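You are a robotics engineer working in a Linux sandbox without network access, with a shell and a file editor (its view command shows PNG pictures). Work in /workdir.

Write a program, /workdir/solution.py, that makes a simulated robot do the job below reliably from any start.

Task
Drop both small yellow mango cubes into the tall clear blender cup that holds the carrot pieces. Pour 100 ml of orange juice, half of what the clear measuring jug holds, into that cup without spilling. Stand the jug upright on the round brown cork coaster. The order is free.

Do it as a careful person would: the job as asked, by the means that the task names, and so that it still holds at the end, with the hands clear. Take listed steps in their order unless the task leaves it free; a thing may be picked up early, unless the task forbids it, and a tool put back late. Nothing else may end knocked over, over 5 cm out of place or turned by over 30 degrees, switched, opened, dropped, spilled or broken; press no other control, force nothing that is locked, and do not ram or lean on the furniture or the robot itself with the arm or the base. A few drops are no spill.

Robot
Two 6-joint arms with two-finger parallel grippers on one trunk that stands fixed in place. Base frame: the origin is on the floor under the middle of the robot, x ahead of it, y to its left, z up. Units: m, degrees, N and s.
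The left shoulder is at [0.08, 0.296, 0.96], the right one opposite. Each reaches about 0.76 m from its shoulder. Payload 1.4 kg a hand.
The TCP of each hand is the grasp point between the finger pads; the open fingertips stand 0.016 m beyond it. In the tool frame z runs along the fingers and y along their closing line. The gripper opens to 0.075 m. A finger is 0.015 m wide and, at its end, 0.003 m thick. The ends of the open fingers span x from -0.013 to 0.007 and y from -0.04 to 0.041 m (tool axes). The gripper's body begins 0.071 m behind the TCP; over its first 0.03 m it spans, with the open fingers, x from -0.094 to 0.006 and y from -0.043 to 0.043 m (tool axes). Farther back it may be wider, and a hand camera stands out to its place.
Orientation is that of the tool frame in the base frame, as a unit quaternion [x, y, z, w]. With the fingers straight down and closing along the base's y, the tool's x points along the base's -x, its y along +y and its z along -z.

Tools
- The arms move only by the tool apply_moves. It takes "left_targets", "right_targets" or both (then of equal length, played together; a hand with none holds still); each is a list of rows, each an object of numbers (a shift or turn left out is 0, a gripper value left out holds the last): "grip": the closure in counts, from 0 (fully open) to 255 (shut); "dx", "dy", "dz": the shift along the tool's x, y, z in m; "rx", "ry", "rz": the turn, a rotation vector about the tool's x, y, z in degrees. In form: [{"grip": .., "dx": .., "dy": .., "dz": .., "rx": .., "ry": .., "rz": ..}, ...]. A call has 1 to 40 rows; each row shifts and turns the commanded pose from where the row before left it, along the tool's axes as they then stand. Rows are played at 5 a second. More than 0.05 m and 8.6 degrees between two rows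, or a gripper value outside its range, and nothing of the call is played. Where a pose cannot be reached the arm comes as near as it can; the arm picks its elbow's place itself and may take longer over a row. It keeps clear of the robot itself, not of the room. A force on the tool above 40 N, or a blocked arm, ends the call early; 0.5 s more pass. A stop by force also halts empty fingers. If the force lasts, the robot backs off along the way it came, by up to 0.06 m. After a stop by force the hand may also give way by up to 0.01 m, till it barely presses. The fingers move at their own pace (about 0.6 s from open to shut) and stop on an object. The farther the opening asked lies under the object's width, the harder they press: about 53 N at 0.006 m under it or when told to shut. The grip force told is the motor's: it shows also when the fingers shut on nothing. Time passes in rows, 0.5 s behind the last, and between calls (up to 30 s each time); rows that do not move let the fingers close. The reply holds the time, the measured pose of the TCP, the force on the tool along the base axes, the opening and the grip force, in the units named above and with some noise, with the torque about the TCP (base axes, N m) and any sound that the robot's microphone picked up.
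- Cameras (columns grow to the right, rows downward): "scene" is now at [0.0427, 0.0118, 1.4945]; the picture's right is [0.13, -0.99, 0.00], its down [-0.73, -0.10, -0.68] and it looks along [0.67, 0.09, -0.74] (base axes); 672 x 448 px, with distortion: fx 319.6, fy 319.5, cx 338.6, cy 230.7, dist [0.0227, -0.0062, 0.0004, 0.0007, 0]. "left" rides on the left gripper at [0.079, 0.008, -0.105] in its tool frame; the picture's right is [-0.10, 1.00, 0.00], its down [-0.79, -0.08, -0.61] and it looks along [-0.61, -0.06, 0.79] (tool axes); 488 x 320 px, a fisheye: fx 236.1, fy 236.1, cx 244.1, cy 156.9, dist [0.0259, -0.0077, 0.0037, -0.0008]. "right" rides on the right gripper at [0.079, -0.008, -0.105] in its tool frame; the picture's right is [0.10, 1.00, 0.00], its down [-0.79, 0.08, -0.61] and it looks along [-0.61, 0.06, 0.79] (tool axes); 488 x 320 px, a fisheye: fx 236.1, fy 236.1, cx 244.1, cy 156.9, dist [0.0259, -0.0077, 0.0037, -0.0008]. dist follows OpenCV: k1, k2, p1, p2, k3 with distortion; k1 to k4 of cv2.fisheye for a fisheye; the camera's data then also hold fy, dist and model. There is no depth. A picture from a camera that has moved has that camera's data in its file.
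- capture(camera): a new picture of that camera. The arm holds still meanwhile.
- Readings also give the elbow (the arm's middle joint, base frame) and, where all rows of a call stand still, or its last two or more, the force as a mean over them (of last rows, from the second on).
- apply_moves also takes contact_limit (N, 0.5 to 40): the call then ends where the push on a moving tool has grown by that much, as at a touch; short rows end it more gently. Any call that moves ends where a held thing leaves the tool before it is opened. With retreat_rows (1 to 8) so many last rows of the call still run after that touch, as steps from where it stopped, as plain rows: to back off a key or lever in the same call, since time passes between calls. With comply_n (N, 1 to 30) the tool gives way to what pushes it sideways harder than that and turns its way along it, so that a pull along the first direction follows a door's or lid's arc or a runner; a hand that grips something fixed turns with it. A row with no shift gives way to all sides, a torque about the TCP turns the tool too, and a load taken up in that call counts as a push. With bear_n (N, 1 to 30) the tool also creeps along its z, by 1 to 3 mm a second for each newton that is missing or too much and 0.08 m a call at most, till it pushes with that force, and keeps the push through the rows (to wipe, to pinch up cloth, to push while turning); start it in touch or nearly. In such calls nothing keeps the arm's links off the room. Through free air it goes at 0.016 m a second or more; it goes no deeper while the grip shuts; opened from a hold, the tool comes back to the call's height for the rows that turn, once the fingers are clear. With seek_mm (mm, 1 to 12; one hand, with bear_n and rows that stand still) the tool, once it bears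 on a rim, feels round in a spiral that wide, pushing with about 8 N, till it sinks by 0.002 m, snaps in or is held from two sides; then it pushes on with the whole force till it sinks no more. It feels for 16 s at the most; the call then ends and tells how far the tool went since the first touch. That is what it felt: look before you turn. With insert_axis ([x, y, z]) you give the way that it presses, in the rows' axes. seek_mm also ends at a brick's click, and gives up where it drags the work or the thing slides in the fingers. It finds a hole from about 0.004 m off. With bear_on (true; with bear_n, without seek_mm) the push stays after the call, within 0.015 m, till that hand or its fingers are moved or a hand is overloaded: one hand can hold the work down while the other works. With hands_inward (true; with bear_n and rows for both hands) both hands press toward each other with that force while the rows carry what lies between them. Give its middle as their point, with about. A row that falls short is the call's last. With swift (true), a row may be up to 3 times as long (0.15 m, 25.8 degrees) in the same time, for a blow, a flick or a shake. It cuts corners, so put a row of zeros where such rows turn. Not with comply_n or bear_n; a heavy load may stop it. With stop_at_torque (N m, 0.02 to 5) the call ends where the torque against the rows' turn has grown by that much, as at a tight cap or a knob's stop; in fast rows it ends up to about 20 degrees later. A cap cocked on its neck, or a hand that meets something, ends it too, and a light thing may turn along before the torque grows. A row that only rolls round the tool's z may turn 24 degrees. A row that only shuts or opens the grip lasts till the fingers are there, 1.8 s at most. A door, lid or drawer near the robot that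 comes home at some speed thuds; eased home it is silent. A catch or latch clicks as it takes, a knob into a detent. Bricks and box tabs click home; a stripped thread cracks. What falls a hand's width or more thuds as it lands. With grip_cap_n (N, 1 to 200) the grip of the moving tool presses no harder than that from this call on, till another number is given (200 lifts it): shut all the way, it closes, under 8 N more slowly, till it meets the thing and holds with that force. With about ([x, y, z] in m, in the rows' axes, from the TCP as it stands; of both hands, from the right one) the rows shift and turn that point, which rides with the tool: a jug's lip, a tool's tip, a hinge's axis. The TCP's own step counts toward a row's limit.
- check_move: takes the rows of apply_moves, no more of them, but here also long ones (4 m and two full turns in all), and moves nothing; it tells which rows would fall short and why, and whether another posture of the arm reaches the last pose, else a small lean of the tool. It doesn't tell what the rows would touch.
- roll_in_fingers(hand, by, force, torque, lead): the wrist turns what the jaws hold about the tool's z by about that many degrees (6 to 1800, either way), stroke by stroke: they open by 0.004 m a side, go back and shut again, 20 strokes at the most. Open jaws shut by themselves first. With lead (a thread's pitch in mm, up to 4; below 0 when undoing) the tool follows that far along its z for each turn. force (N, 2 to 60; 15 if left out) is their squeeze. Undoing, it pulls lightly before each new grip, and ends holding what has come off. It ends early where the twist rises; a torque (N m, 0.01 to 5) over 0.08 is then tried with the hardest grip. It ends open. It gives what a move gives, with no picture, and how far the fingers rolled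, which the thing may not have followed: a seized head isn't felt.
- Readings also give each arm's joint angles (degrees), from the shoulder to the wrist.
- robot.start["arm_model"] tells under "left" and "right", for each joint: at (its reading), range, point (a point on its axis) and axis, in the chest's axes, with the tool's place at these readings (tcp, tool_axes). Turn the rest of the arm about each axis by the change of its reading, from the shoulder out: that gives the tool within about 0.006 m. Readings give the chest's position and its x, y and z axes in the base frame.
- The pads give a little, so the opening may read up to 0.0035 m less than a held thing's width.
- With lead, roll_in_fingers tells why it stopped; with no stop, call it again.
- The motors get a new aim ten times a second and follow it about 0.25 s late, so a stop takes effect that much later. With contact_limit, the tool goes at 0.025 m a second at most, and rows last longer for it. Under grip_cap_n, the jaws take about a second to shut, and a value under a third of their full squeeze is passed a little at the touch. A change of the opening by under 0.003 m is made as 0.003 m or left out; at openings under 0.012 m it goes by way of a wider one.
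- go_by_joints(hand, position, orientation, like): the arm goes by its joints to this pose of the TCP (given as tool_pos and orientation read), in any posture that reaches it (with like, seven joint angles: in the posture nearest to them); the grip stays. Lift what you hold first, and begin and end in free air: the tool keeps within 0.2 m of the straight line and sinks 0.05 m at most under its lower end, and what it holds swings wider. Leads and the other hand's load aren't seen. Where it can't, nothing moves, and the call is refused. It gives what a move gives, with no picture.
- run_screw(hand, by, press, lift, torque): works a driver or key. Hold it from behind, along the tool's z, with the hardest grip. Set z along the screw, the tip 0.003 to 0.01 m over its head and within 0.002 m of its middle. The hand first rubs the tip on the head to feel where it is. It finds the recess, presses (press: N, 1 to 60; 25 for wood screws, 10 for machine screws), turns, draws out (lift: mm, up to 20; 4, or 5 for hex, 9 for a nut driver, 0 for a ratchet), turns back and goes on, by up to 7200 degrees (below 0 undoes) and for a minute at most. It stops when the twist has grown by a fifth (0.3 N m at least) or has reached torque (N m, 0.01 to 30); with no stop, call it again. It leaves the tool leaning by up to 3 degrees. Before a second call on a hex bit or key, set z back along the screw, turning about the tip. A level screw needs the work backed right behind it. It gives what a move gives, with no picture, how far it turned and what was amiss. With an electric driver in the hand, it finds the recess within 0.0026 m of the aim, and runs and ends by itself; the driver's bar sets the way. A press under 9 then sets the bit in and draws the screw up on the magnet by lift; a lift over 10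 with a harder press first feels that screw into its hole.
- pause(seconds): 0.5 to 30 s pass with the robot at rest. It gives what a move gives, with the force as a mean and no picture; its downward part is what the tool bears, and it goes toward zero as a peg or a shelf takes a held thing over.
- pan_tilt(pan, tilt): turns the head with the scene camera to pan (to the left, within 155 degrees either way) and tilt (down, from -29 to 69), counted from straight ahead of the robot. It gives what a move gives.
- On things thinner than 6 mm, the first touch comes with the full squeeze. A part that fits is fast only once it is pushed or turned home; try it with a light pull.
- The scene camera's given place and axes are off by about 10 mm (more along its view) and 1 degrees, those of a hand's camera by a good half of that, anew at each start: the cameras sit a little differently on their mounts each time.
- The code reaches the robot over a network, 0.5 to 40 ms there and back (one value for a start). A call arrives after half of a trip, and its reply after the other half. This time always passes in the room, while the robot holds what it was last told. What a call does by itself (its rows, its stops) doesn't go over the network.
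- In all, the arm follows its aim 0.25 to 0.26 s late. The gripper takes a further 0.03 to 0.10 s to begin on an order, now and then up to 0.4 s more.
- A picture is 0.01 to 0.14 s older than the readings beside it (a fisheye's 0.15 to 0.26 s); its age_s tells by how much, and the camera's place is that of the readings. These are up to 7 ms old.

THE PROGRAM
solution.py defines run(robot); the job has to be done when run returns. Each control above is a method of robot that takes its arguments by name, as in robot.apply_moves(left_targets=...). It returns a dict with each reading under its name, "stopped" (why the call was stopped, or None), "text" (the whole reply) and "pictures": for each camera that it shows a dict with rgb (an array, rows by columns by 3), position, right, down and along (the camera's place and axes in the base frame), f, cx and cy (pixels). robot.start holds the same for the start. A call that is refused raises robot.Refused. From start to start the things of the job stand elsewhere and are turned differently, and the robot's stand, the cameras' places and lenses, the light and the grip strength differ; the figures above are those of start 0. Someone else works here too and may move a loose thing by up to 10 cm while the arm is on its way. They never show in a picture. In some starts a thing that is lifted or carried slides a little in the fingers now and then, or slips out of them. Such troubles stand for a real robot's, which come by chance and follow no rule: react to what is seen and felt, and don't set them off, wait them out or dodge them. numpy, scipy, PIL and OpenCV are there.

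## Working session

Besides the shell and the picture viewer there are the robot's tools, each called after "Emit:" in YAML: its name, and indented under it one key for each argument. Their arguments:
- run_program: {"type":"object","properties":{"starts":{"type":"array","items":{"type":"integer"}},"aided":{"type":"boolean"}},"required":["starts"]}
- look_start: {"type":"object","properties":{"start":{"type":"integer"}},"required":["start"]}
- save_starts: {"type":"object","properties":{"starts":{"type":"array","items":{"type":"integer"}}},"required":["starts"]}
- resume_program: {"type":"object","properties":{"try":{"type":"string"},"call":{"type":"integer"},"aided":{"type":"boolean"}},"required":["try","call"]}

Start 0 reads:
clock: 0.0
left_tool_pos: [0.2984, 0.2464, 1.0338]
left_orientation: [0.0, 1.0, 0.003, 0.001]
left_force: [-0.4, -0.2, -0.8]
left_wrist_torque: [-0.03, 0.0, -0.03]
left_opening: 0.075
left_finger_force: 0.0
left_joint angles: [10.9, 4.4, 0.0, 87.8, 87.8, 90.4, 10.9]
left_elbow: [0.0991, 0.292, 1.223]
right_tool_pos: [0.2372, -0.4597, 1.0338]
right_orientation: [0.003, 1.0, 0.004, 0.001]
right_force: [0.1, 0.0, 0.6]
right_wrist_torque: [-0.04, 0.0, -0.03]
right_opening: 0.075
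right_finger_force: 0.1
right_joint angles: [-36.2, 1.4, 0.0, 90.8, 87.9, 89.5, -35.9]
right_elbow: [0.082, -0.3162, 1.2241]
chest position: [0.0001, 0.0001, 0.96]
chest axes: [[1.0, 0.0, 0.0], [0.0, 1.0, 0.0], [0.0, 0.0, 1.0]]
head pan, tilt: [7.6, 47.5]
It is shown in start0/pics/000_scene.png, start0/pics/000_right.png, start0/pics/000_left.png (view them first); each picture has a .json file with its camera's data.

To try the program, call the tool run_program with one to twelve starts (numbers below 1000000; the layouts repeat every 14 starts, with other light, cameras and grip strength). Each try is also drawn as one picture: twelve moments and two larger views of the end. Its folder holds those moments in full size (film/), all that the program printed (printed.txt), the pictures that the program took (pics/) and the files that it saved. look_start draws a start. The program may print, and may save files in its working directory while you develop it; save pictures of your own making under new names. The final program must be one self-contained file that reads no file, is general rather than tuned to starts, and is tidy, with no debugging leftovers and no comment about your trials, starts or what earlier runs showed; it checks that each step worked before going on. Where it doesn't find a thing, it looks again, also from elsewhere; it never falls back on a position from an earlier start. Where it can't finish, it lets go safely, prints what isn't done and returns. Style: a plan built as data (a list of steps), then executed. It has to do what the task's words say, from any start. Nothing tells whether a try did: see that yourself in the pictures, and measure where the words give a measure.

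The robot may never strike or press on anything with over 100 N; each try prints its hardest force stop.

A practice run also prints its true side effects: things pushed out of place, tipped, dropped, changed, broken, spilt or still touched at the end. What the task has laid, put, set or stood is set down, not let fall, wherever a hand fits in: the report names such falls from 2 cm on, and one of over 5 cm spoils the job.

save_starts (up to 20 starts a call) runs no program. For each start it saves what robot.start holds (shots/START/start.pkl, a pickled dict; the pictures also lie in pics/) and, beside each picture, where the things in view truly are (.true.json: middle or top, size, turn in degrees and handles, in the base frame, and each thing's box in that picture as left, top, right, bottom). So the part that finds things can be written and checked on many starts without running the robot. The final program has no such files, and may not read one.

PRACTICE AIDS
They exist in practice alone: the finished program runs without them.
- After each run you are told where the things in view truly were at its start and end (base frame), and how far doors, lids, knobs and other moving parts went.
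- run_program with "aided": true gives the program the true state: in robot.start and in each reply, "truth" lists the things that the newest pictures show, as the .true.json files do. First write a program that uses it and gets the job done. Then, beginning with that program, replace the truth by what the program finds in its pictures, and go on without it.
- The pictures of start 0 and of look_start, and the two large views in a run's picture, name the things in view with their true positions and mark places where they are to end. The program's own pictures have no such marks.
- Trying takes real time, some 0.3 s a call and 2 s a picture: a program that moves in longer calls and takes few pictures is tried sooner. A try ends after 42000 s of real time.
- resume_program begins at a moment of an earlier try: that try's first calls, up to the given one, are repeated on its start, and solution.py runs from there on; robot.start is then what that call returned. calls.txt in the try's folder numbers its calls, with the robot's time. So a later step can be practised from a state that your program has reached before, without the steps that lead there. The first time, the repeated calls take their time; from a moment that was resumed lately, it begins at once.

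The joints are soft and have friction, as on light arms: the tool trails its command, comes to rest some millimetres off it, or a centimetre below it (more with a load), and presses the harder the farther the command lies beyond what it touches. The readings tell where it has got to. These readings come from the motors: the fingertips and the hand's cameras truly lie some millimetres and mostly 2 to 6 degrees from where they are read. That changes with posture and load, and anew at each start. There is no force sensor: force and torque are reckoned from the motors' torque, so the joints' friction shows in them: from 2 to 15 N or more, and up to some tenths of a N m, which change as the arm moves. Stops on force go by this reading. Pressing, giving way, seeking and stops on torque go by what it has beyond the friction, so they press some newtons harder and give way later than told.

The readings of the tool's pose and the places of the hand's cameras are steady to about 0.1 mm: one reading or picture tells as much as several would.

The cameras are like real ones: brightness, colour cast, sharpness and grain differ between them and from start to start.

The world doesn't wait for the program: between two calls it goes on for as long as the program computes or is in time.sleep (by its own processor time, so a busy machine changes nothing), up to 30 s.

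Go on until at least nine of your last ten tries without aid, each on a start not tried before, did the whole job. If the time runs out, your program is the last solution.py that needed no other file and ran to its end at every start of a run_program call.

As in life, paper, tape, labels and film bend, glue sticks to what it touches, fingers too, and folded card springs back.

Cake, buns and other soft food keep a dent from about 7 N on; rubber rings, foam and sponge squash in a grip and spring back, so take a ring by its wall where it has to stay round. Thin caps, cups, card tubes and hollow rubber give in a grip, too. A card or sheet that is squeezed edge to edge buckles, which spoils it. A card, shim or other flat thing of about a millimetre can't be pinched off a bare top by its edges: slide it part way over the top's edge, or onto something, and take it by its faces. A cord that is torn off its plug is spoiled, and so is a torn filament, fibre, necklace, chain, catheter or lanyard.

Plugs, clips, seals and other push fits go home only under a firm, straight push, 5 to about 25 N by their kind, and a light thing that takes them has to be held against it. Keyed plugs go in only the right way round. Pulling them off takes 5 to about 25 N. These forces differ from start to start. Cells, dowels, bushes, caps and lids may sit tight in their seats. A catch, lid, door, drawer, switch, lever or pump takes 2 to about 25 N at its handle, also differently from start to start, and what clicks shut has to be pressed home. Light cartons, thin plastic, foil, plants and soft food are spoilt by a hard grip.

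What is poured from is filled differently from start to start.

```bash
cd /workdir; ls -laR . | head -50; cat start0/pics/*.json; nproc; python3 -c "import cv2, scipy, numpy; print(cv2.__version__, scipy.__version__, numpy.__version__)"
```

```text
.:
total 16
drwxr-xr-x  4 agent agent 4096 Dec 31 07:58 .
drwxr-xr-x 22 root  root  4096 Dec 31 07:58 ..
drwxr-xr-x  2 agent agent 4096 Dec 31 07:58 pics
drwxr-xr-x  3 agent agent 4096 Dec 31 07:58 start0

./pics:
total 8
drwxr-xr-x 2 agent agent 4096 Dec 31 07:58 .
drwxr-xr-x 4 agent agent 4096 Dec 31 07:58 ..

./start0:
total 12
drwxr-xr-x 3 agent agent 4096 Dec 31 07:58 .
drwxr-xr-x 4 agent agent 4096 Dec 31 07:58 ..
drwxr-xr-x 2 agent agent 4096 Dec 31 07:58 pics

./start0/pics:
total 972
drwxr-xr-x 2 agent agent   4096 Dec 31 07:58 .
drwxr-xr-x 3 agent agent   4096 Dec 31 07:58 ..
-rw-r--r-- 1 agent agent    272 Jan  1  1970 000_left.json
-rw-r--r-- 1 agent agent 244292 Jan  1  1970 000_left.png
-rw-r--r-- 1 agent agent    274 Jan  1  1970 000_right.json
-rw-r--r-- 1 agent agent 257516 Jan  1  1970 000_right.png
-rw-r--r-- 1 agent agent    276 Jan  1  1970 000_scene.json
-rw-r--r-- 1 agent agent 470756 Jan  1  1970 000_scene.png
{"position": [0.2197, 0.2548, 1.1372], "right": [0.0999, 0.9949, 0.0066], "down": [0.7856, -0.083, 0.6131], "along": [0.6106, -0.056, -0.79], "f": 236.1, "cx": 244.1, "cy": 156.9, "fy": 236.1, "dist": [0.0259, -0.0077, 0.0037, -0.0008], "model": "fisheye", "age_s": 0.192}{"position": [0.1575, -0.4678, 1.1372], "right": [-0.09, 0.9959, 0.0093], "down": [0.7862, 0.0654, 0.6145], "along": [0.6114, 0.0626, -0.7888], "f": 236.1, "cx": 244.1, "cy": 156.9, "fy": 236.1, "dist": [0.0259, -0.0077, 0.0037, -0.0008], "model": "fisheye", "age_s": 0.241}{"position": [0.0427, 0.0118, 1.4945], "right": [0.1321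, -0.9912, 0.0], "down": [-0.7307, -0.0974, -0.6757], "along": [0.6698, 0.0893, -0.7371], "f": 319.6, "cx": 338.6, "cy": 230.7, "fy": 319.5, "dist": [0.0227, -0.0062, 0.0004, 0.0007, 0], "model": "radial", "age_s": 0.134}2
4.12.0 1.16.1 2.3.5
```

View /workdir/start0/pics/000_scene.png

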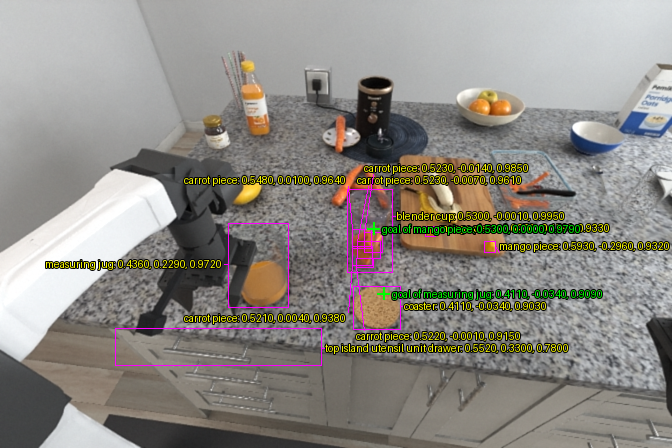

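View /workdir/start0/pics/000_right.png

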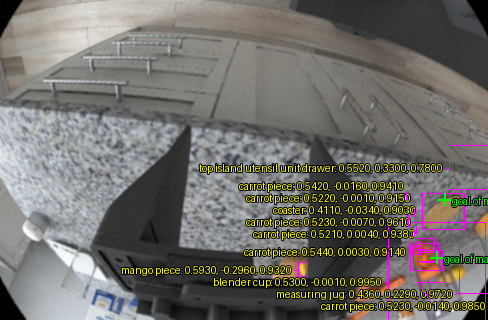

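View /workdir/start0/pics/000_left.png

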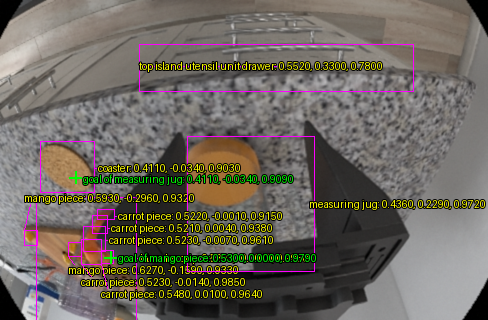

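Emit:
save_starts:
  starts: [0,1,2,3,4,5,6,7,8,9,10,11,12,13,14,15,16,17,18,19]

```text
shots/0: start.pkl, pics/000_scene.true.json, pics/000_right.true.json, pics/000_left.true.json
shots/1: start.pkl, pics/000_scene.true.json, pics/000_right.true.json, pics/000_left.true.json
shots/2: start.pkl, pics/000_scene.true.json, pics/000_right.true.json, pics/000_left.true.json
shots/3: start.pkl, pics/000_scene.true.json, pics/000_right.true.json, pics/000_left.true.json
shots/4: start.pkl, pics/000_scene.true.json, pics/000_right.true.json, pics/000_left.true.json
shots/5: start.pkl, pics/000_scene.true.json, pics/000_right.true.json, pics/000_left.true.json
shots/6: start.pkl, pics/000_scene.true.json, pics/000_right.true.json, pics/000_left.true.json
shots/7: start.pkl, pics/000_scene.true.json, pics/000_right.true.json, pics/000_left.true.json
shots/8: start.pkl, pics/000_scene.true.json, pics/000_right.true.json, pics/000_left.true.json
shots/9: start.pkl, pics/000_scene.true.json, pics/000_right.true.json, pics/000_left.true.json
shots/10: start.pkl, pics/000_scene.true.json, pics/000_right.true.json, pics/000_left.true.json
shots/11: start.pkl, pics/000_scene.true.json, pics/000_right.true.json, pics/000_left.true.json
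shots/12: start.pkl, pics/000_scene.true.json, pics/000_right.true.json, pics/000_left.true.json
shots/13: start.pkl, pics/000_scene.true.json, pics/000_right.true.json, pics/000_left.true.json
shots/14: start.pkl, pics/000_scene.true.json, pics/000_right.true.json, pics/000_left.true.json
shots/15: start.pkl, pics/000_scene.true.json, pics/000_right.true.json, pics/000_left.true.json
shots/16: start.pkl, pics/000_scene.true.json, pics/000_right.true.json, pics/000_left.true.json
shots/17: start.pkl, pics/000_scene.true.json, pics/000_right.true.json, pics/000_left.true.json
shots/18: start.pkl, pics/000_scene.true.json, pics/000_right.true.json, pics/000_left.true.json
shots/19: start.pkl, pics/000_scene.true.json, pics/000_right.true.json, pics/000_left.true.json
```

```bash
cd /workdir; ls shots/0 shots/0/pics; cat shots/0/pics/000_scene.true.json; echo; python3 -c "
import pickle,pprint
d=pickle.load(open('shots/0/start.pkl','rb'))
for k,v in d.items():
    if k=='pictures':
        for c,p in v.items(): print(c,{a:(b.shape if a=='rgb' else b) for a,b in p.items()})
    else: print(k); pprint.pprint(v,width=200)
"
```

```text
shots/0:
pics
start.pkl

shots/0/pics:
000_left.json
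000_left.png
000_left.true.json
000_right.json
000_right.png
000_right.true.json
000_scene.json
000_scene.png
000_scene.true.json
{"time_s": 0.0, "things": [{"name": "mango piece", "centre": [0.627, -0.159, 0.933], "size": [0.024, 0.022, 0.024], "yaw": 178.0, "tilt": 0, "foot_top_z": [0.921, 0.945], "box": [425, 226, 435, 236]}, {"name": "blender cup", "centre": [0.53, -0.001, 0.995], "size": [0.091, 0.088, 0.19], "yaw": -90.0, "tilt": 0, "foot_top_z": [0.9, 1.09], "box": [347, 189, 392, 272]}, {"name": "mango piece", "centre": [0.593, -0.296, 0.932], "size": [0.023, 0.023, 0.022], "yaw": 89.0, "tilt": 0, "foot_top_z": [0.922, 0.943], "box": [484, 241, 495, 252]}, {"name": "measuring jug", "centre": [0.436, 0.229, 0.972], "size": [0.173, 0.12, 0.145], "yaw": 75.0, "tilt": 0, "foot_top_z": [0.9, 1.045], "handles": [[0.456, 0.307, 0.98]], "box": [228, 223, 288, 307]}, {"name": "coaster", "centre": [0.411, -0.034, 0.903], "size": [0.1, 0.1, 0.006], "yaw": 107.0, "tilt": 0, "foot_top_z": [0.9, 0.906], "box": [353, 286, 400, 329]}, {"name": "carrot piece", "centre": [0.521, 0.004, 0.938], "size": [0.025, 0.026, 0.046], "yaw": -39.0, "tilt": 94, "foot_top_z": [0.923, 0.954], "box": [352, 246, 372, 265]}, {"name": "carrot piece", "centre": [0.523, -0.007, 0.961], "size": [0.025, 0.026, 0.048], "yaw": -5.0, "tilt": 110, "foot_top_z": [0.94, 0.982], "box": [357, 241, 380, 258]}, {"name": "carrot piece", "centre": [0.523, -0.014, 0.985], "size": [0.025, 0.024, 0.048], "yaw": 64.0, "tilt": 92, "foot_top_z": [0.971, 0.999], "box": [364, 232, 382, 252]}, {"name": "carrot piece", "centre": [0.548, 0.01, 0.964], "size": [0.025, 0.024, 0.048], "yaw": 22.0, "tilt": 58, "foot_top_z": [0.939, 0.989], "box": [352, 229, 371, 248]}, {"name": "carrot piece", "centre": [0.522, -0.001, 0.915], "size":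 [0.023, 0.022, 0.038], "yaw": 5.0, "tilt": 90, "foot_top_z": [0.902, 0.928], "box": [356, 258, 373, 267]}, {"name": "carrot piece", "centre": [0.544, 0.003, 0.914], "size": [0.021, 0.02, 0.034], "yaw": 5.0, "tilt": 90, "foot_top_z": [0.902, 0.926]}, {"name": "top island utensil unit drawer", "centre": [0.552, 0.33, 0.78], "handles": [[0.307, 0.33, 0.797]], "moves": "slides", "axis": [-1.0, 0.0, 0.0], "now": 0.0, "shut_open": [0.0, 0.475], "box": [115, 328, 321, 365]}, {"name": "carrot piece", "centre": [0.542, -0.016, 0.941], "size": [0.024, 0.025, 0.042], "yaw": 12.0, "tilt": 20, "foot_top_z": [0.916, 0.966]}]}
stopped
None
text
('clock: 0.0\n'
 'left_tool_pos: [0.2984, 0.2464, 1.0338]\n'
 'left_orientation: [0.0, 1.0, 0.003, 0.001]\n'
 'left_force: [-0.4, -0.2, -0.8]\n'
 'left_wrist_torque: [-0.03, 0.0, -0.03]\n'
 'left_opening: 0.075\n'
 'left_finger_force: 0.0\n'
 'left_joint angles: [10.9, 4.4, 0.0, 87.8, 87.8, 90.4, 10.9]\n'
 'left_elbow: [0.0991, 0.292, 1.223]\n'
 'right_tool_pos: [0.2372, -0.4597, 1.0338]\n'
 'right_orientation: [0.003, 1.0, 0.004, 0.001]\n'
 'right_force: [0.1, 0.0, 0.6]\n'
 'right_wrist_torque: [-0.04, 0.0, -0.03]\n'
 'right_opening: 0.075\n'
 'right_finger_force: 0.1\n'
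 'right_joint angles: [-36.2, 1.4, 0.0, 90.8, 87.9, 89.5, -35.9]\n'
 'right_elbow: [0.082, -0.3162, 1.2241]\n'
 'chest position: [0.0001, 0.0001, 0.96]\n'
 'chest axes: [[1.0, 0.0, 0.0], [0.0, 1.0, 0.0], [0.0, 0.0, 1.0]]\n'
 'head pan, tilt: [7.6, 47.5]')
clock
0.0
left_tool_pos
[0.2984, 0.2464, 1.0338]
left_orientation
[0.0, 1.0, 0.003, 0.001]
left_force
[-0.4, -0.2, -0.8]
left_wrist_torque
[-0.03, 0.0, -0.03]
left_opening
0.075
left_finger_force
0.0
left_joint angles
[10.9, 4.4, 0.0, 87.8, 87.8, 90.4, 10.9]
left_elbow
[0.0991, 0.292, 1.223]
right_tool_pos
[0.2372, -0.4597, 1.0338]
right_orientation
[0.003, 1.0, 0.004, 0.001]
right_force
[0.1, 0.0, 0.6]
right_wrist_torque
[-0.04, 0.0, -0.03]
right_opening
0.075
right_finger_force
0.1
right_joint angles
[-36.2, 1.4, 0.0, 90.8, 87.9, 89.5, -35.9]
right_elbow
[0.082, -0.3162, 1.2241]
chest position
[0.0001, 0.0001, 0.96]
chest axes
[[1.0, 0.0, 0.0], [0.0, 1.0, 0.0], [0.0, 0.0, 1.0]]
head pan, tilt
[7.6, 47.5]
scene {'position': array([0.0427, 0.0118, 1.4945]), 'right': array([ 0.1321, -0.9912,  0.    ]), 'down': array([-0.7307, -0.0974, -0.6757]), 'along': array([ 0.6698,  0.0893, -0.7371]), 'f': 319.6, 'cx': 338.6, 'cy': 230.7, 'fy': 319.5, 'dist': array([ 0.0227, -0.0062,  0.0004,  0.0007,  0.    ]), 'model': 'radial', 'age_s': 0.134, 'rgb': (448, 672, 3)}
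right {'position': array([ 0.1575, -0.4678,  1.1372]), 'right': array([-0.09  ,  0.9959,  0.0093]), 'down': array([0.7862, 0.0654, 0.6145]), 'along': array([ 0.6114,  0.0626, -0.7888]), 'f': 236.1, 'cx': 244.1, 'cy': 156.9, 'fy': 236.1, 'dist': array([ 0.0259, -0.0077,  0.0037, -0.0008]), 'model': 'fisheye', 'age_s': 0.241, 'rgb': (320, 488, 3)}
left {'position': array([0.2197, 0.2548, 1.1372]), 'right': array([0.0999, 0.9949, 0.0066]), 'down': array([ 0.7856, -0.083 ,  0.6131]), 'along': array([ 0.6106, -0.056 , -0.79  ]), 'f': 236.1, 'cx': 244.1, 'cy': 156.9, 'fy': 236.1, 'dist': array([ 0.0259, -0.0077,  0.0037, -0.0008]), 'model': 'fisheye', 'age_s': 0.192, 'rgb': (320, 488, 3)}
arm_model
{'left': {'at': [10.95, 4.37, 0.0, 87.77, 87.79, 90.37, 10.9],
          'axis': [[0.0, 0.0, -1.0], [0.1899, 0.9818, 0.0], [0.0, 0.0, 0.0], [0.1899, 0.9818, 0.0], [0.1899, 0.9818, 0.0], [0.9818, -0.1899, 0.0013], [-0.0025, -0.0061, 1.0]],
          'point': [[0.06, 0.3, -0.0409], [0.0796, 0.2962, 0.0], [0.0796, 0.2962, 0.0], [0.0994, 0.2924, 0.2632], [0.3419, 0.2454, 0.314], [0.3808, 0.2379, 0.2401], [0.3421, 0.2457, 0.2047]],
          'range': [[-148.0, 173.0], [-88.0, 118.0], [0.0, 0.0], [2.0, 175.0], [-88.0, 88.0], [2.0, 178.0], [-118.0, 118.0]],
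          'slides': [False, False, False, False, False, False, False],
          'tcp': [0.2985, 0.2465, 0.0736],
          'tool_axes': [[-1.0, 0.0008, -0.0025], [0.0008, 1.0, 0.0061], [0.0025, 0.0061, -1.0]]},
 'right': {'at': [-36.19, 1.44, 0.0, 90.84, 87.91, 89.48, -35.87],
           'axis': [[0.0, 0.0, 1.0], [0.5905, 0.807, 0.0], [0.0, 0.0, 0.0], [0.5905, 0.807, 0.0], [0.5905, 0.807, 0.0], [-0.807, 0.5905, 0.0034], [0.0026, 0.0092, -1.0]],
           'point': [[0.06, -0.3, -0.0409], [0.0762, -0.3118, 0.0], [0.0762, -0.3118, 0.0], [0.0815, -0.3157, 0.2639], [0.281, -0.4617, 0.3141], [0.3127, -0.4849, 0.24], [0.2809, -0.4612, 0.2048]],
           'range': [[-148.0, 173.0], [-88.0, 118.0], [0.0, 0.0], [2.0, 175.0], [-88.0, 88.0], [2.0, 178.0], [-118.0, 118.0]],
           'slides': [False, False, False, False, False, False, False],
           'tcp': [0.2372, -0.4598, 0.0737],
           'tool_axes': [[-1.0, 0.0057, -0.0026], [0.0057, 0.9999, 0.0093], [0.0026, 0.0092, -1.0]]}}
```

View /workdir/shots/0/pics/000_scene.png

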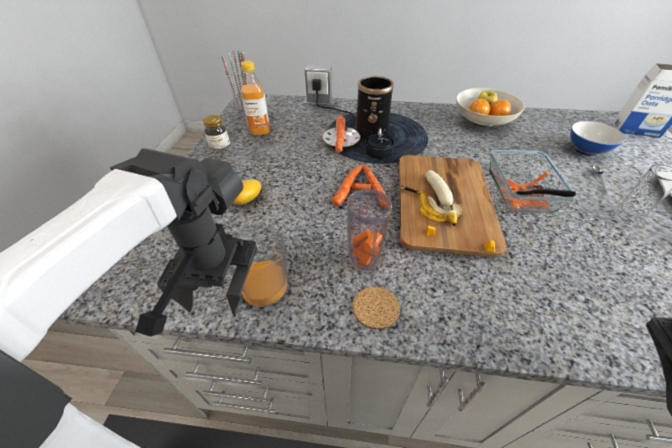

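```bash
cd /workdir; python3 -c "
import json,pickle,numpy as np
from PIL import Image
for s in range(20):
    t=json.load(open(f'shots/{s}/pics/000_scene.true.json'))['things']
    d=pickle.load(open(f'shots/{s}/start.pkl','rb'))
    print(s, 'L',d['left_tool_pos'],'R',d['right_tool_pos'],d['chest position'],d['head pan, tilt'], d['pictures']['scene']['position'], d['pictures']['scene']['f'])
    for o in sorted(t,key=lambda o:o['name']):
        if o['name'] not in('carrot piece',): print('    ',o['name'],o['centre'],o.get('size'),o.get('yaw'),o.get('foot_top_z'),o.get('handles'))
for k in range(4):
    ims=[np.array(Image.open(f'shots/{s}/pics/000_scene.png').convert('RGB')) for s in range(k*4,k*4+4)]
    Image.fromarray(np.vstack([np.hstack(ims[:2]),np.hstack(ims[2:])])).save(f'pics/m{k}.png')
"
```

```text
0 L [0.2984, 0.2464, 1.0338] R [0.2372, -0.4597, 1.0338] [0.0001, 0.0001, 0.96] [7.6, 47.5] [0.0427 0.0118 1.4945] 319.6
     blender cup [0.53, -0.001, 0.995] [0.091, 0.088, 0.19] -90.0 [0.9, 1.09] None
     coaster [0.411, -0.034, 0.903] [0.1, 0.1, 0.006] 107.0 [0.9, 0.906] None
     mango piece [0.627, -0.159, 0.933] [0.024, 0.022, 0.024] 178.0 [0.921, 0.945] None
     mango piece [0.593, -0.296, 0.932] [0.023, 0.023, 0.022] 89.0 [0.922, 0.943] None
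     measuring jug [0.436, 0.229, 0.972] [0.173, 0.12, 0.145] 75.0 [0.9, 1.045] [[0.456, 0.307, 0.98]]
     top island utensil unit drawer [0.552, 0.33, 0.78] None None None [[0.307, 0.33, 0.797]]
1 L [0.2994, 0.2465, 1.0338] R [0.2367, -0.4634, 1.0349] [-0.0, 0.0, 0.9598] [-4.0, 49.8] [ 0.0407 -0.006   1.4909] 260.9
     blender cup [0.53, -0.051, 0.995] [0.091, 0.088, 0.19] -90.0 [0.9, 1.09] None
     coaster [0.412, -0.193, 0.903] [0.1, 0.1, 0.006] 45.0 [0.9, 0.906] None
     mango [0.729, 0.302, 0.926] [0.119, 0.07, 0.057] -21.0 [0.881, 0.971] None
     mango piece [0.606, -0.175, 0.933] [0.024, 0.022, 0.024] 140.0 [0.921, 0.945] None
     mango piece [0.655, -0.339, 0.932] [0.023, 0.023, 0.022] 11.0 [0.922, 0.943] None
     measuring jug [0.523, 0.139, 0.972] [0.173, 0.12, 0.145] -130.0 [0.9, 1.045] [[0.47, 0.078, 0.98]]
     top island utensil unit drawer [0.552, 0.28, 0.78] None None None [[0.307, 0.28, 0.797]]
2 L [0.3055, 0.2996, 1.0333] R [0.2373, -0.4622, 1.0341] [0.0, 0.0002, 0.9599] [15.3, 55.7] [0.031  0.0211 1.4822] 262.8
     blender cup [0.53, -0.001, 0.995] [0.091, 0.088, 0.19] -90.0 [0.9, 1.09] None
     coaster [0.355, -0.218, 0.903] [0.1, 0.1, 0.006] 92.0 [0.9, 0.906] None
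     mango [0.729, 0.352, 0.926] [0.119, 0.07, 0.057] -21.0 [0.881, 0.971] None
     mango piece [0.603, -0.109, 0.933] [0.024, 0.022, 0.024] 162.0 [0.921, 0.945] None
     mango piece [0.652, -0.312, 0.932] [0.023, 0.023, 0.022] 12.0 [0.922, 0.943] None
     measuring jug [0.511, 0.273, 0.972] [0.173, 0.12, 0.145] 75.0 [0.9, 1.045] [[0.531, 0.351, 0.98]]
     top island utensil unit drawer [0.552, 0.33, 0.78] None None None [[0.307, 0.33, 0.797]]
3 L [0.3071, 0.2998, 1.0331] R [0.2366, -0.4633, 1.035] [0.0, -0.0, 0.9599] [-2.0, 42.5] [ 0.0483 -0.0033  1.5025] 271.8
     blender cup [0.53, -0.051, 0.995] [0.091, 0.088, 0.19] -90.0 [0.9, 1.09] None
     coaster [0.5, -0.231, 0.903] [0.1, 0.1, 0.006] 102.0 [0.9, 0.906] None
     mango [0.729, 0.302, 0.926] [0.119, 0.07, 0.057] -21.0 [0.881, 0.971] None
     mango piece [0.603, -0.217, 0.933] [0.024, 0.022, 0.024] 136.0 [0.921, 0.945] None
     mango piece [0.614, -0.34, 0.932] [0.023, 0.023, 0.022] 119.0 [0.922, 0.943] None
     measuring jug [0.428, 0.115, 0.972] [0.173, 0.12, 0.145] -114.0 [0.9, 1.045] [[0.395, 0.041, 0.98]]
     top island utensil unit drawer [0.552, 0.28, 0.78] None None None [[0.307, 0.28, 0.797]]
4 L [0.3028, 0.3, 1.0325] R [0.2369, -0.4628, 1.0345] [-0.0, 0.0, 0.9602] [-4.0, 50.6] [ 0.0398 -0.0061  1.4897] 316.6
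     blender cup [0.53, 0.099, 0.995] [0.091, 0.088, 0.19] -90.0 [0.9, 1.09] None
     coaster [0.453, -0.196, 0.903] [0.1, 0.1, 0.006] -85.0 [0.9, 0.906] None
     mango piece [0.615, -0.049, 0.933] [0.024, 0.022, 0.024] -33.0 [0.921, 0.945] None
     mango piece [0.685, -0.208, 0.932] [0.023, 0.023, 0.022] -95.0 [0.922, 0.943] None
     measuring jug [0.587, 0.267, 0.972] [0.173, 0.12, 0.145] 89.0 [0.9, 1.045] [[0.589, 0.347, 0.98]]
     top island utensil unit drawer [0.552, 0.43, 0.78] None None None [[0.307, 0.43, 0.797]]
5 L [0.2958, 0.3772, 0.886] R [0.3071, -0.3002, 0.8845] [0.0001, -0.0, 0.9601] [2.7, 46.0] [0.0449 0.0043 1.4967] 343.9
     blender cup [0.58, 0.049, 0.995] [0.091, 0.088, 0.19] -90.0 [0.9, 1.09] None
     coaster [0.476, -0.132, 0.903] [0.1, 0.1, 0.006] 34.0 [0.9, 0.906] None
     mango piece [0.641, -0.088, 0.933] [0.024, 0.022, 0.024] 91.0 [0.921, 0.945] None
     mango piece [0.643, -0.229, 0.932] [0.023, 0.023, 0.022] 65.0 [0.922, 0.943] None
     measuring jug [0.522, 0.27, 0.972] [0.173, 0.12, 0.145] 25.0 [0.9, 1.045] [[0.595, 0.305, 0.98]]
     right island crockery cupboard door [0.404, -0.319, 0.511] None None None [[0.357, -0.206, 0.747]]
     second island utensil unit drawer [0.602, 0.38, 0.636] None None None [[0.357, 0.38, 0.653]]
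     top island utensil unit drawer [0.602, 0.38, 0.78] None None None [[0.357, 0.38, 0.797]]
6 L [0.3057, 0.2999, 1.0329] R [0.238, -0.4606, 1.0335] [-0.0001, -0.0, 0.9599] [1.1, 46.7] [0.0442 0.0017 1.4956] 267.7
     blender cup [0.53, 0.099, 0.995] [0.091, 0.088, 0.19] -90.0 [0.9, 1.09] None
     coaster [0.416, 0.085, 0.903] [0.1, 0.1, 0.006] -9.0 [0.9, 0.906] None
     mango piece [0.612, -0.049, 0.933] [0.024, 0.022, 0.024] 147.0 [0.921, 0.945] None
     mango piece [0.684, -0.195, 0.932] [0.023, 0.023, 0.022] 35.0 [0.922, 0.943] None
     measuring jug [0.542, 0.299, 0.972] [0.173, 0.12, 0.145] 62.0 [0.9, 1.045] [[0.58, 0.37, 0.98]]
     top island utensil unit drawer [0.552, 0.43, 0.78] None None None [[0.307, 0.43, 0.797]]
7 L [0.3062, 0.2998, 1.0327] R [0.2366, -0.4626, 1.0343] [-0.0001, 0.0, 0.96] [5.5, 49.4] [0.041  0.0085 1.4915] 260.2
     blender cup [0.53, 0.199, 0.995] [0.091, 0.088, 0.19] -90.0 [0.9, 1.09] None
     coaster [0.406, 0.144, 0.903] [0.1, 0.1, 0.006] 118.0 [0.9, 0.906] None
     mango piece [0.623, 0.08, 0.933] [0.024, 0.022, 0.024] 131.0 [0.921, 0.945] None
     mango piece [0.665, -0.081, 0.932] [0.023, 0.023, 0.022] 164.0 [0.922, 0.943] None
     measuring jug [0.574, 0.391, 0.972] [0.173, 0.12, 0.145] -7.0 [0.9, 1.045] [[0.653, 0.382, 0.98]]
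     top island storage unit drawer [0.552, -0.57, 0.78] None None None [[0.307, -0.57, 0.797]]
     top island utensil unit drawer [0.552, 0.53, 0.78] None None None [[0.307, 0.53, 0.797]]
8 L [0.3062, 0.3004, 0.8844] R [0.303, -0.3004, 0.884] [-0.0001, -0.0001, 0.9601] [9.7, 41.2] [0.0482 0.016  1.5046] 272.1
     blender cup [0.58, -0.051, 0.995] [0.091, 0.088, 0.19] -90.0 [0.9, 1.09] None
     coaster [0.441, -0.302, 0.903] [0.1, 0.1, 0.006] -55.0 [0.9, 0.906] None
     left island crockery cupboard door [0.404, -0.121, 0.511] None None None [[0.357, -0.234, 0.747]]
     mango piece [0.651, -0.158, 0.933] [0.024, 0.022, 0.024] -71.0 [0.921, 0.945] None
     mango piece [0.67, -0.295, 0.932] [0.023, 0.023, 0.022] -171.0 [0.922, 0.943] None
     measuring jug [0.591, 0.287, 0.972] [0.173, 0.12, 0.145] 108.0 [0.9, 1.045] [[0.566, 0.363, 0.98]]
     right island crockery cupboard door [0.404, -0.419, 0.511] None None None [[0.357, -0.306, 0.747]]
     second island utensil unit drawer [0.602, 0.28, 0.636] None None None [[0.357, 0.28, 0.653]]
     top island utensil unit drawer [0.602, 0.28, 0.78] None None None [[0.357, 0.28, 0.797]]
9 L [0.3063, 0.3003, 1.033] R [0.2368, -0.4636, 1.0349] [0.0, -0.0, 0.9601] [-6.0, 49.8] [ 0.0405 -0.0091  1.4909] 352.4
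     blender cup [0.53, -0.001, 0.995] [0.091, 0.088, 0.19] -90.0 [0.9, 1.09] None
     coaster [0.407, -0.174, 0.903] [0.1, 0.1, 0.006] -161.0 [0.9, 0.906] None
     mango [0.729, 0.352, 0.926] [0.119, 0.07, 0.057] -21.0 [0.881, 0.971] None
     mango piece [0.623, -0.106, 0.933] [0.024, 0.022, 0.024] -149.0 [0.921, 0.945] None
     mango piece [0.63, -0.307, 0.932] [0.023, 0.023, 0.022] 130.0 [0.922, 0.943] None
     measuring jug [0.554, 0.173, 0.972] [0.173, 0.12, 0.145] 39.0 [0.9, 1.045] [[0.616, 0.224, 0.98]]
     top island utensil unit drawer [0.552, 0.33, 0.78] None None None [[0.307, 0.33, 0.797]]
10 L [0.2917, 0.3791, 1.034] R [0.2363, -0.4624, 1.0343] [0.0001, -0.0, 0.9599] [13.1, 55.7] [0.0318 0.0181 1.4823] 271.4
     blender cup [0.53, -0.001, 0.995] [0.091, 0.088, 0.19] -90.0 [0.9, 1.09] None
     coaster [0.46, -0.232, 0.903] [0.1, 0.1, 0.006] 105.0 [0.9, 0.906] None
     mango [0.729, 0.352, 0.926] [0.119, 0.07, 0.057] -21.0 [0.881, 0.971] None
     mango piece [0.609, -0.257, 0.933] [0.024, 0.022, 0.024] 88.0 [0.921, 0.945] None
     mango piece [0.648, -0.314, 0.932] [0.023, 0.023, 0.022] -28.0 [0.922, 0.943] None
     measuring jug [0.463, 0.274, 0.972] [0.173, 0.12, 0.145] -126.0 [0.9, 1.045] [[0.417, 0.209, 0.98]]
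     top island utensil unit drawer [0.552, 0.33, 0.78] None None None [[0.307, 0.33, 0.797]]
11 L [0.3061, 0.2997, 1.0335] R [0.2376, -0.4637, 1.0345] [-0.0001, 0.0001, 0.9599] [5.1, 47.9] [0.0427 0.0079 1.4938] 322.5
     blender cup [0.53, -0.001, 0.995] [0.091, 0.088, 0.19] -90.0 [0.9, 1.09] None
     coaster [0.499, -0.257, 0.903] [0.1, 0.1, 0.006] 80.0 [0.9, 0.906] None
     mango [0.729, 0.352, 0.926] [0.119, 0.07, 0.057] -21.0 [0.881, 0.971] None
     mango piece [0.594, -0.187, 0.933] [0.024, 0.022, 0.024] 10.0 [0.921, 0.945] None
     mango piece [0.657, -0.282, 0.932] [0.023, 0.023, 0.022] -167.0 [0.922, 0.943] None
     measuring jug [0.418, 0.196, 0.972] [0.173, 0.12, 0.145] 142.0 [0.9, 1.045] [[0.355, 0.245, 0.98]]
     top island utensil unit drawer [0.552, 0.33, 0.78] None None None [[0.307, 0.33, 0.797]]
12 L [0.3061, 0.3023, 0.885] R [0.3078, -0.3003, 0.8849] [-0.0002, 0.0, 0.96] [-4.1, 38.4] [ 0.0517 -0.007   1.5093] 282.4
     blender cup [0.58, 0.049, 0.995] [0.091, 0.088, 0.19] -90.0 [0.9, 1.09] None
     coaster [0.428, 0.021, 0.903] [0.1, 0.1, 0.006] 15.0 [0.9, 0.906] None
     mango piece [0.644, -0.175, 0.933] [0.024, 0.022, 0.024] 59.0 [0.921, 0.945] None
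     mango piece [0.717, -0.244, 0.932] [0.023, 0.023, 0.022] 142.0 [0.922, 0.943] None
     measuring jug [0.618, 0.231, 0.972] [0.173, 0.12, 0.145] 108.0 [0.9, 1.045] [[0.593, 0.307, 0.98]]
     right island crockery cupboard door [0.404, -0.319, 0.511] None None None [[0.357, -0.206, 0.747]]
     second island utensil unit drawer [0.602, 0.38, 0.636] None None None [[0.357, 0.38, 0.653]]
     top island utensil unit drawer [0.602, 0.38, 0.78] None None None [[0.357, 0.38, 0.797]]
13 L [0.3072, 0.3007, 0.8852] R [0.306, -0.3023, 0.8842] [-0.0001, -0.0001, 0.96] [-3.2, 46.1] [ 0.0448 -0.0051  1.4966] 356.0
     blender cup [0.58, -0.001, 0.995] [0.091, 0.088, 0.19] -90.0 [0.9, 1.09] None
     coaster [0.521, -0.199, 0.903] [0.1, 0.1, 0.006] -78.0 [0.9, 0.906] None
     mango piece [0.673, -0.261, 0.933] [0.024, 0.022, 0.024] -83.0 [0.921, 0.945] None
     mango piece [0.734, -0.292, 0.932] [0.023, 0.023, 0.022] 176.0 [0.922, 0.943] None
     measuring jug [0.562, 0.225, 0.972] [0.173, 0.12, 0.145] 79.0 [0.9, 1.045] [[0.576, 0.304, 0.98]]
     right island crockery cupboard door [0.404, -0.369, 0.511] None None None [[0.357, -0.256, 0.747]]
     second island utensil unit drawer [0.602, 0.33, 0.636] None None None [[0.357, 0.33, 0.653]]
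     top island utensil unit drawer [0.602, 0.33, 0.78] None None None [[0.357, 0.33, 0.797]]
14 L [0.2986, 0.2466, 1.0337] R [0.2369, -0.4598, 1.0338] [0.0, -0.0001, 0.96] [11.7, 52.3] [0.0363 0.0171 1.4871] 280.3
     blender cup [0.53, -0.001, 0.995] [0.091, 0.088, 0.19] -90.0 [0.9, 1.09] None
     coaster [0.411, -0.034, 0.903] [0.1, 0.1, 0.006] 107.0 [0.9, 0.906] None
     mango piece [0.627, -0.159, 0.933] [0.024, 0.022, 0.024] 178.0 [0.921, 0.945] None
     mango piece [0.593, -0.296, 0.932] [0.023, 0.023, 0.022] 89.0 [0.922, 0.943] None
     measuring jug [0.436, 0.229, 0.972] [0.173, 0.12, 0.145] 75.0 [0.9, 1.045] [[0.456, 0.307, 0.98]]
     top island utensil unit drawer [0.552, 0.33, 0.78] None None None [[0.307, 0.33, 0.797]]
15 L [0.3058, 0.3, 1.0341] R [0.2365, -0.4635, 1.0349] [0.0001, 0.0001, 0.9599] [10.7, 47.2] [0.0422 0.0167 1.4949] 300.9
     blender cup [0.53, -0.051, 0.995] [0.091, 0.088, 0.19] -90.0 [0.9, 1.09] None
     coaster [0.412, -0.193, 0.903] [0.1, 0.1, 0.006] 45.0 [0.9, 0.906] None
     mango [0.729, 0.302, 0.926] [0.119, 0.07, 0.057] -21.0 [0.881, 0.971] None
     mango piece [0.606, -0.175, 0.933] [0.024, 0.022, 0.024] 140.0 [0.921, 0.945] None
     mango piece [0.655, -0.339, 0.932] [0.023, 0.023, 0.022] 11.0 [0.922, 0.943] None
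     measuring jug [0.523, 0.139, 0.972] [0.173, 0.12, 0.145] -130.0 [0.9, 1.045] [[0.47, 0.078, 0.98]]
     top island utensil unit drawer [0.552, 0.28, 0.78] None None None [[0.307, 0.28, 0.797]]
16 L [0.3054, 0.2998, 1.0331] R [0.2384, -0.4605, 1.034] [-0.0001, -0.0001, 0.9599] [-1.1, 54.2] [ 0.0358 -0.0016  1.4844] 321.0
     blender cup [0.53, -0.001, 0.995] [0.091, 0.088, 0.19] -90.0 [0.9, 1.09] None
     coaster [0.355, -0.218, 0.903] [0.1, 0.1, 0.006] 92.0 [0.9, 0.906] None
     mango [0.729, 0.352, 0.926] [0.119, 0.07, 0.057] -21.0 [0.881, 0.971] None
     mango piece [0.603, -0.109, 0.933] [0.024, 0.022, 0.024] 162.0 [0.921, 0.945] None
     mango piece [0.652, -0.312, 0.932] [0.023, 0.023, 0.022] 12.0 [0.922, 0.943] None
     measuring jug [0.511, 0.273, 0.972] [0.173, 0.12, 0.145] 75.0 [0.9, 1.045] [[0.531, 0.351, 0.98]]
     top island utensil unit drawer [0.552, 0.33, 0.78] None None None [[0.307, 0.33, 0.797]]
17 L [0.307, 0.3016, 1.0331] R [0.2367, -0.4632, 1.0348] [-0.0002, 0.0, 0.9599] [1.2, 50.3] [0.0403 0.0017 1.4901] 347.4
     blender cup [0.53, -0.051, 0.995] [0.091, 0.088, 0.19] -90.0 [0.9, 1.09] None
     coaster [0.5, -0.231, 0.903] [0.1, 0.1, 0.006] 102.0 [0.9, 0.906] None
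     mango [0.729, 0.302, 0.926] [0.119, 0.07, 0.057] -21.0 [0.881, 0.971] None
     mango piece [0.603, -0.217, 0.933] [0.024, 0.022, 0.024] 136.0 [0.921, 0.945] None
     mango piece [0.614, -0.34, 0.932] [0.023, 0.023, 0.022] 119.0 [0.922, 0.943] None
     measuring jug [0.428, 0.115, 0.972] [0.173, 0.12, 0.145] -114.0 [0.9, 1.045] [[0.395, 0.041, 0.98]]
     top island utensil unit drawer [0.552, 0.28, 0.78] None None None [[0.307, 0.28, 0.797]]
18 L [0.3026, 0.2981, 1.0324] R [0.2368, -0.4631, 1.0343] [-0.0001, 0.0001, 0.96] [1.9, 47.7] [0.0432 0.003  1.4941] 355.3
     blender cup [0.53, 0.099, 0.995] [0.091, 0.088, 0.19] -90.0 [0.9, 1.09] None
     coaster [0.453, -0.196, 0.903] [0.1, 0.1, 0.006] -85.0 [0.9, 0.906] None
     mango piece [0.615, -0.049, 0.933] [0.024, 0.022, 0.024] -33.0 [0.921, 0.945] None
     mango piece [0.685, -0.208, 0.932] [0.023, 0.023, 0.022] -95.0 [0.922, 0.943] None
     measuring jug [0.587, 0.267, 0.972] [0.173, 0.12, 0.145] 89.0 [0.9, 1.045] [[0.589, 0.347, 0.98]]
     top island utensil unit drawer [0.552, 0.43, 0.78] None None None [[0.307, 0.43, 0.797]]
19 L [0.295, 0.3791, 0.8858] R [0.3073, -0.3, 0.8848] [-0.0002, -0.0, 0.9598] [6.6, 41.4] [0.0488 0.0109 1.5043] 282.1
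     blender cup [0.58, 0.049, 0.995] [0.091, 0.088, 0.19] -90.0 [0.9, 1.09] None
     coaster [0.476, -0.132, 0.903] [0.1, 0.1, 0.006] 34.0 [0.9, 0.906] None
     mango piece [0.641, -0.088, 0.933] [0.024, 0.022, 0.024] 91.0 [0.921, 0.945] None
     mango piece [0.643, -0.229, 0.932] [0.023, 0.023, 0.022] 65.0 [0.922, 0.943] None
     measuring jug [0.522, 0.27, 0.972] [0.173, 0.12, 0.145] 25.0 [0.9, 1.045] [[0.595, 0.305, 0.98]]
     right island crockery cupboard door [0.404, -0.319, 0.511] None None None [[0.357, -0.206, 0.747]]
     second island utensil unit drawer [0.602, 0.38, 0.636] None None None [[0.357, 0.38, 0.653]]
     top island utensil unit drawer [0.602, 0.38, 0.78] None None None [[0.357, 0.38, 0.797]]
```

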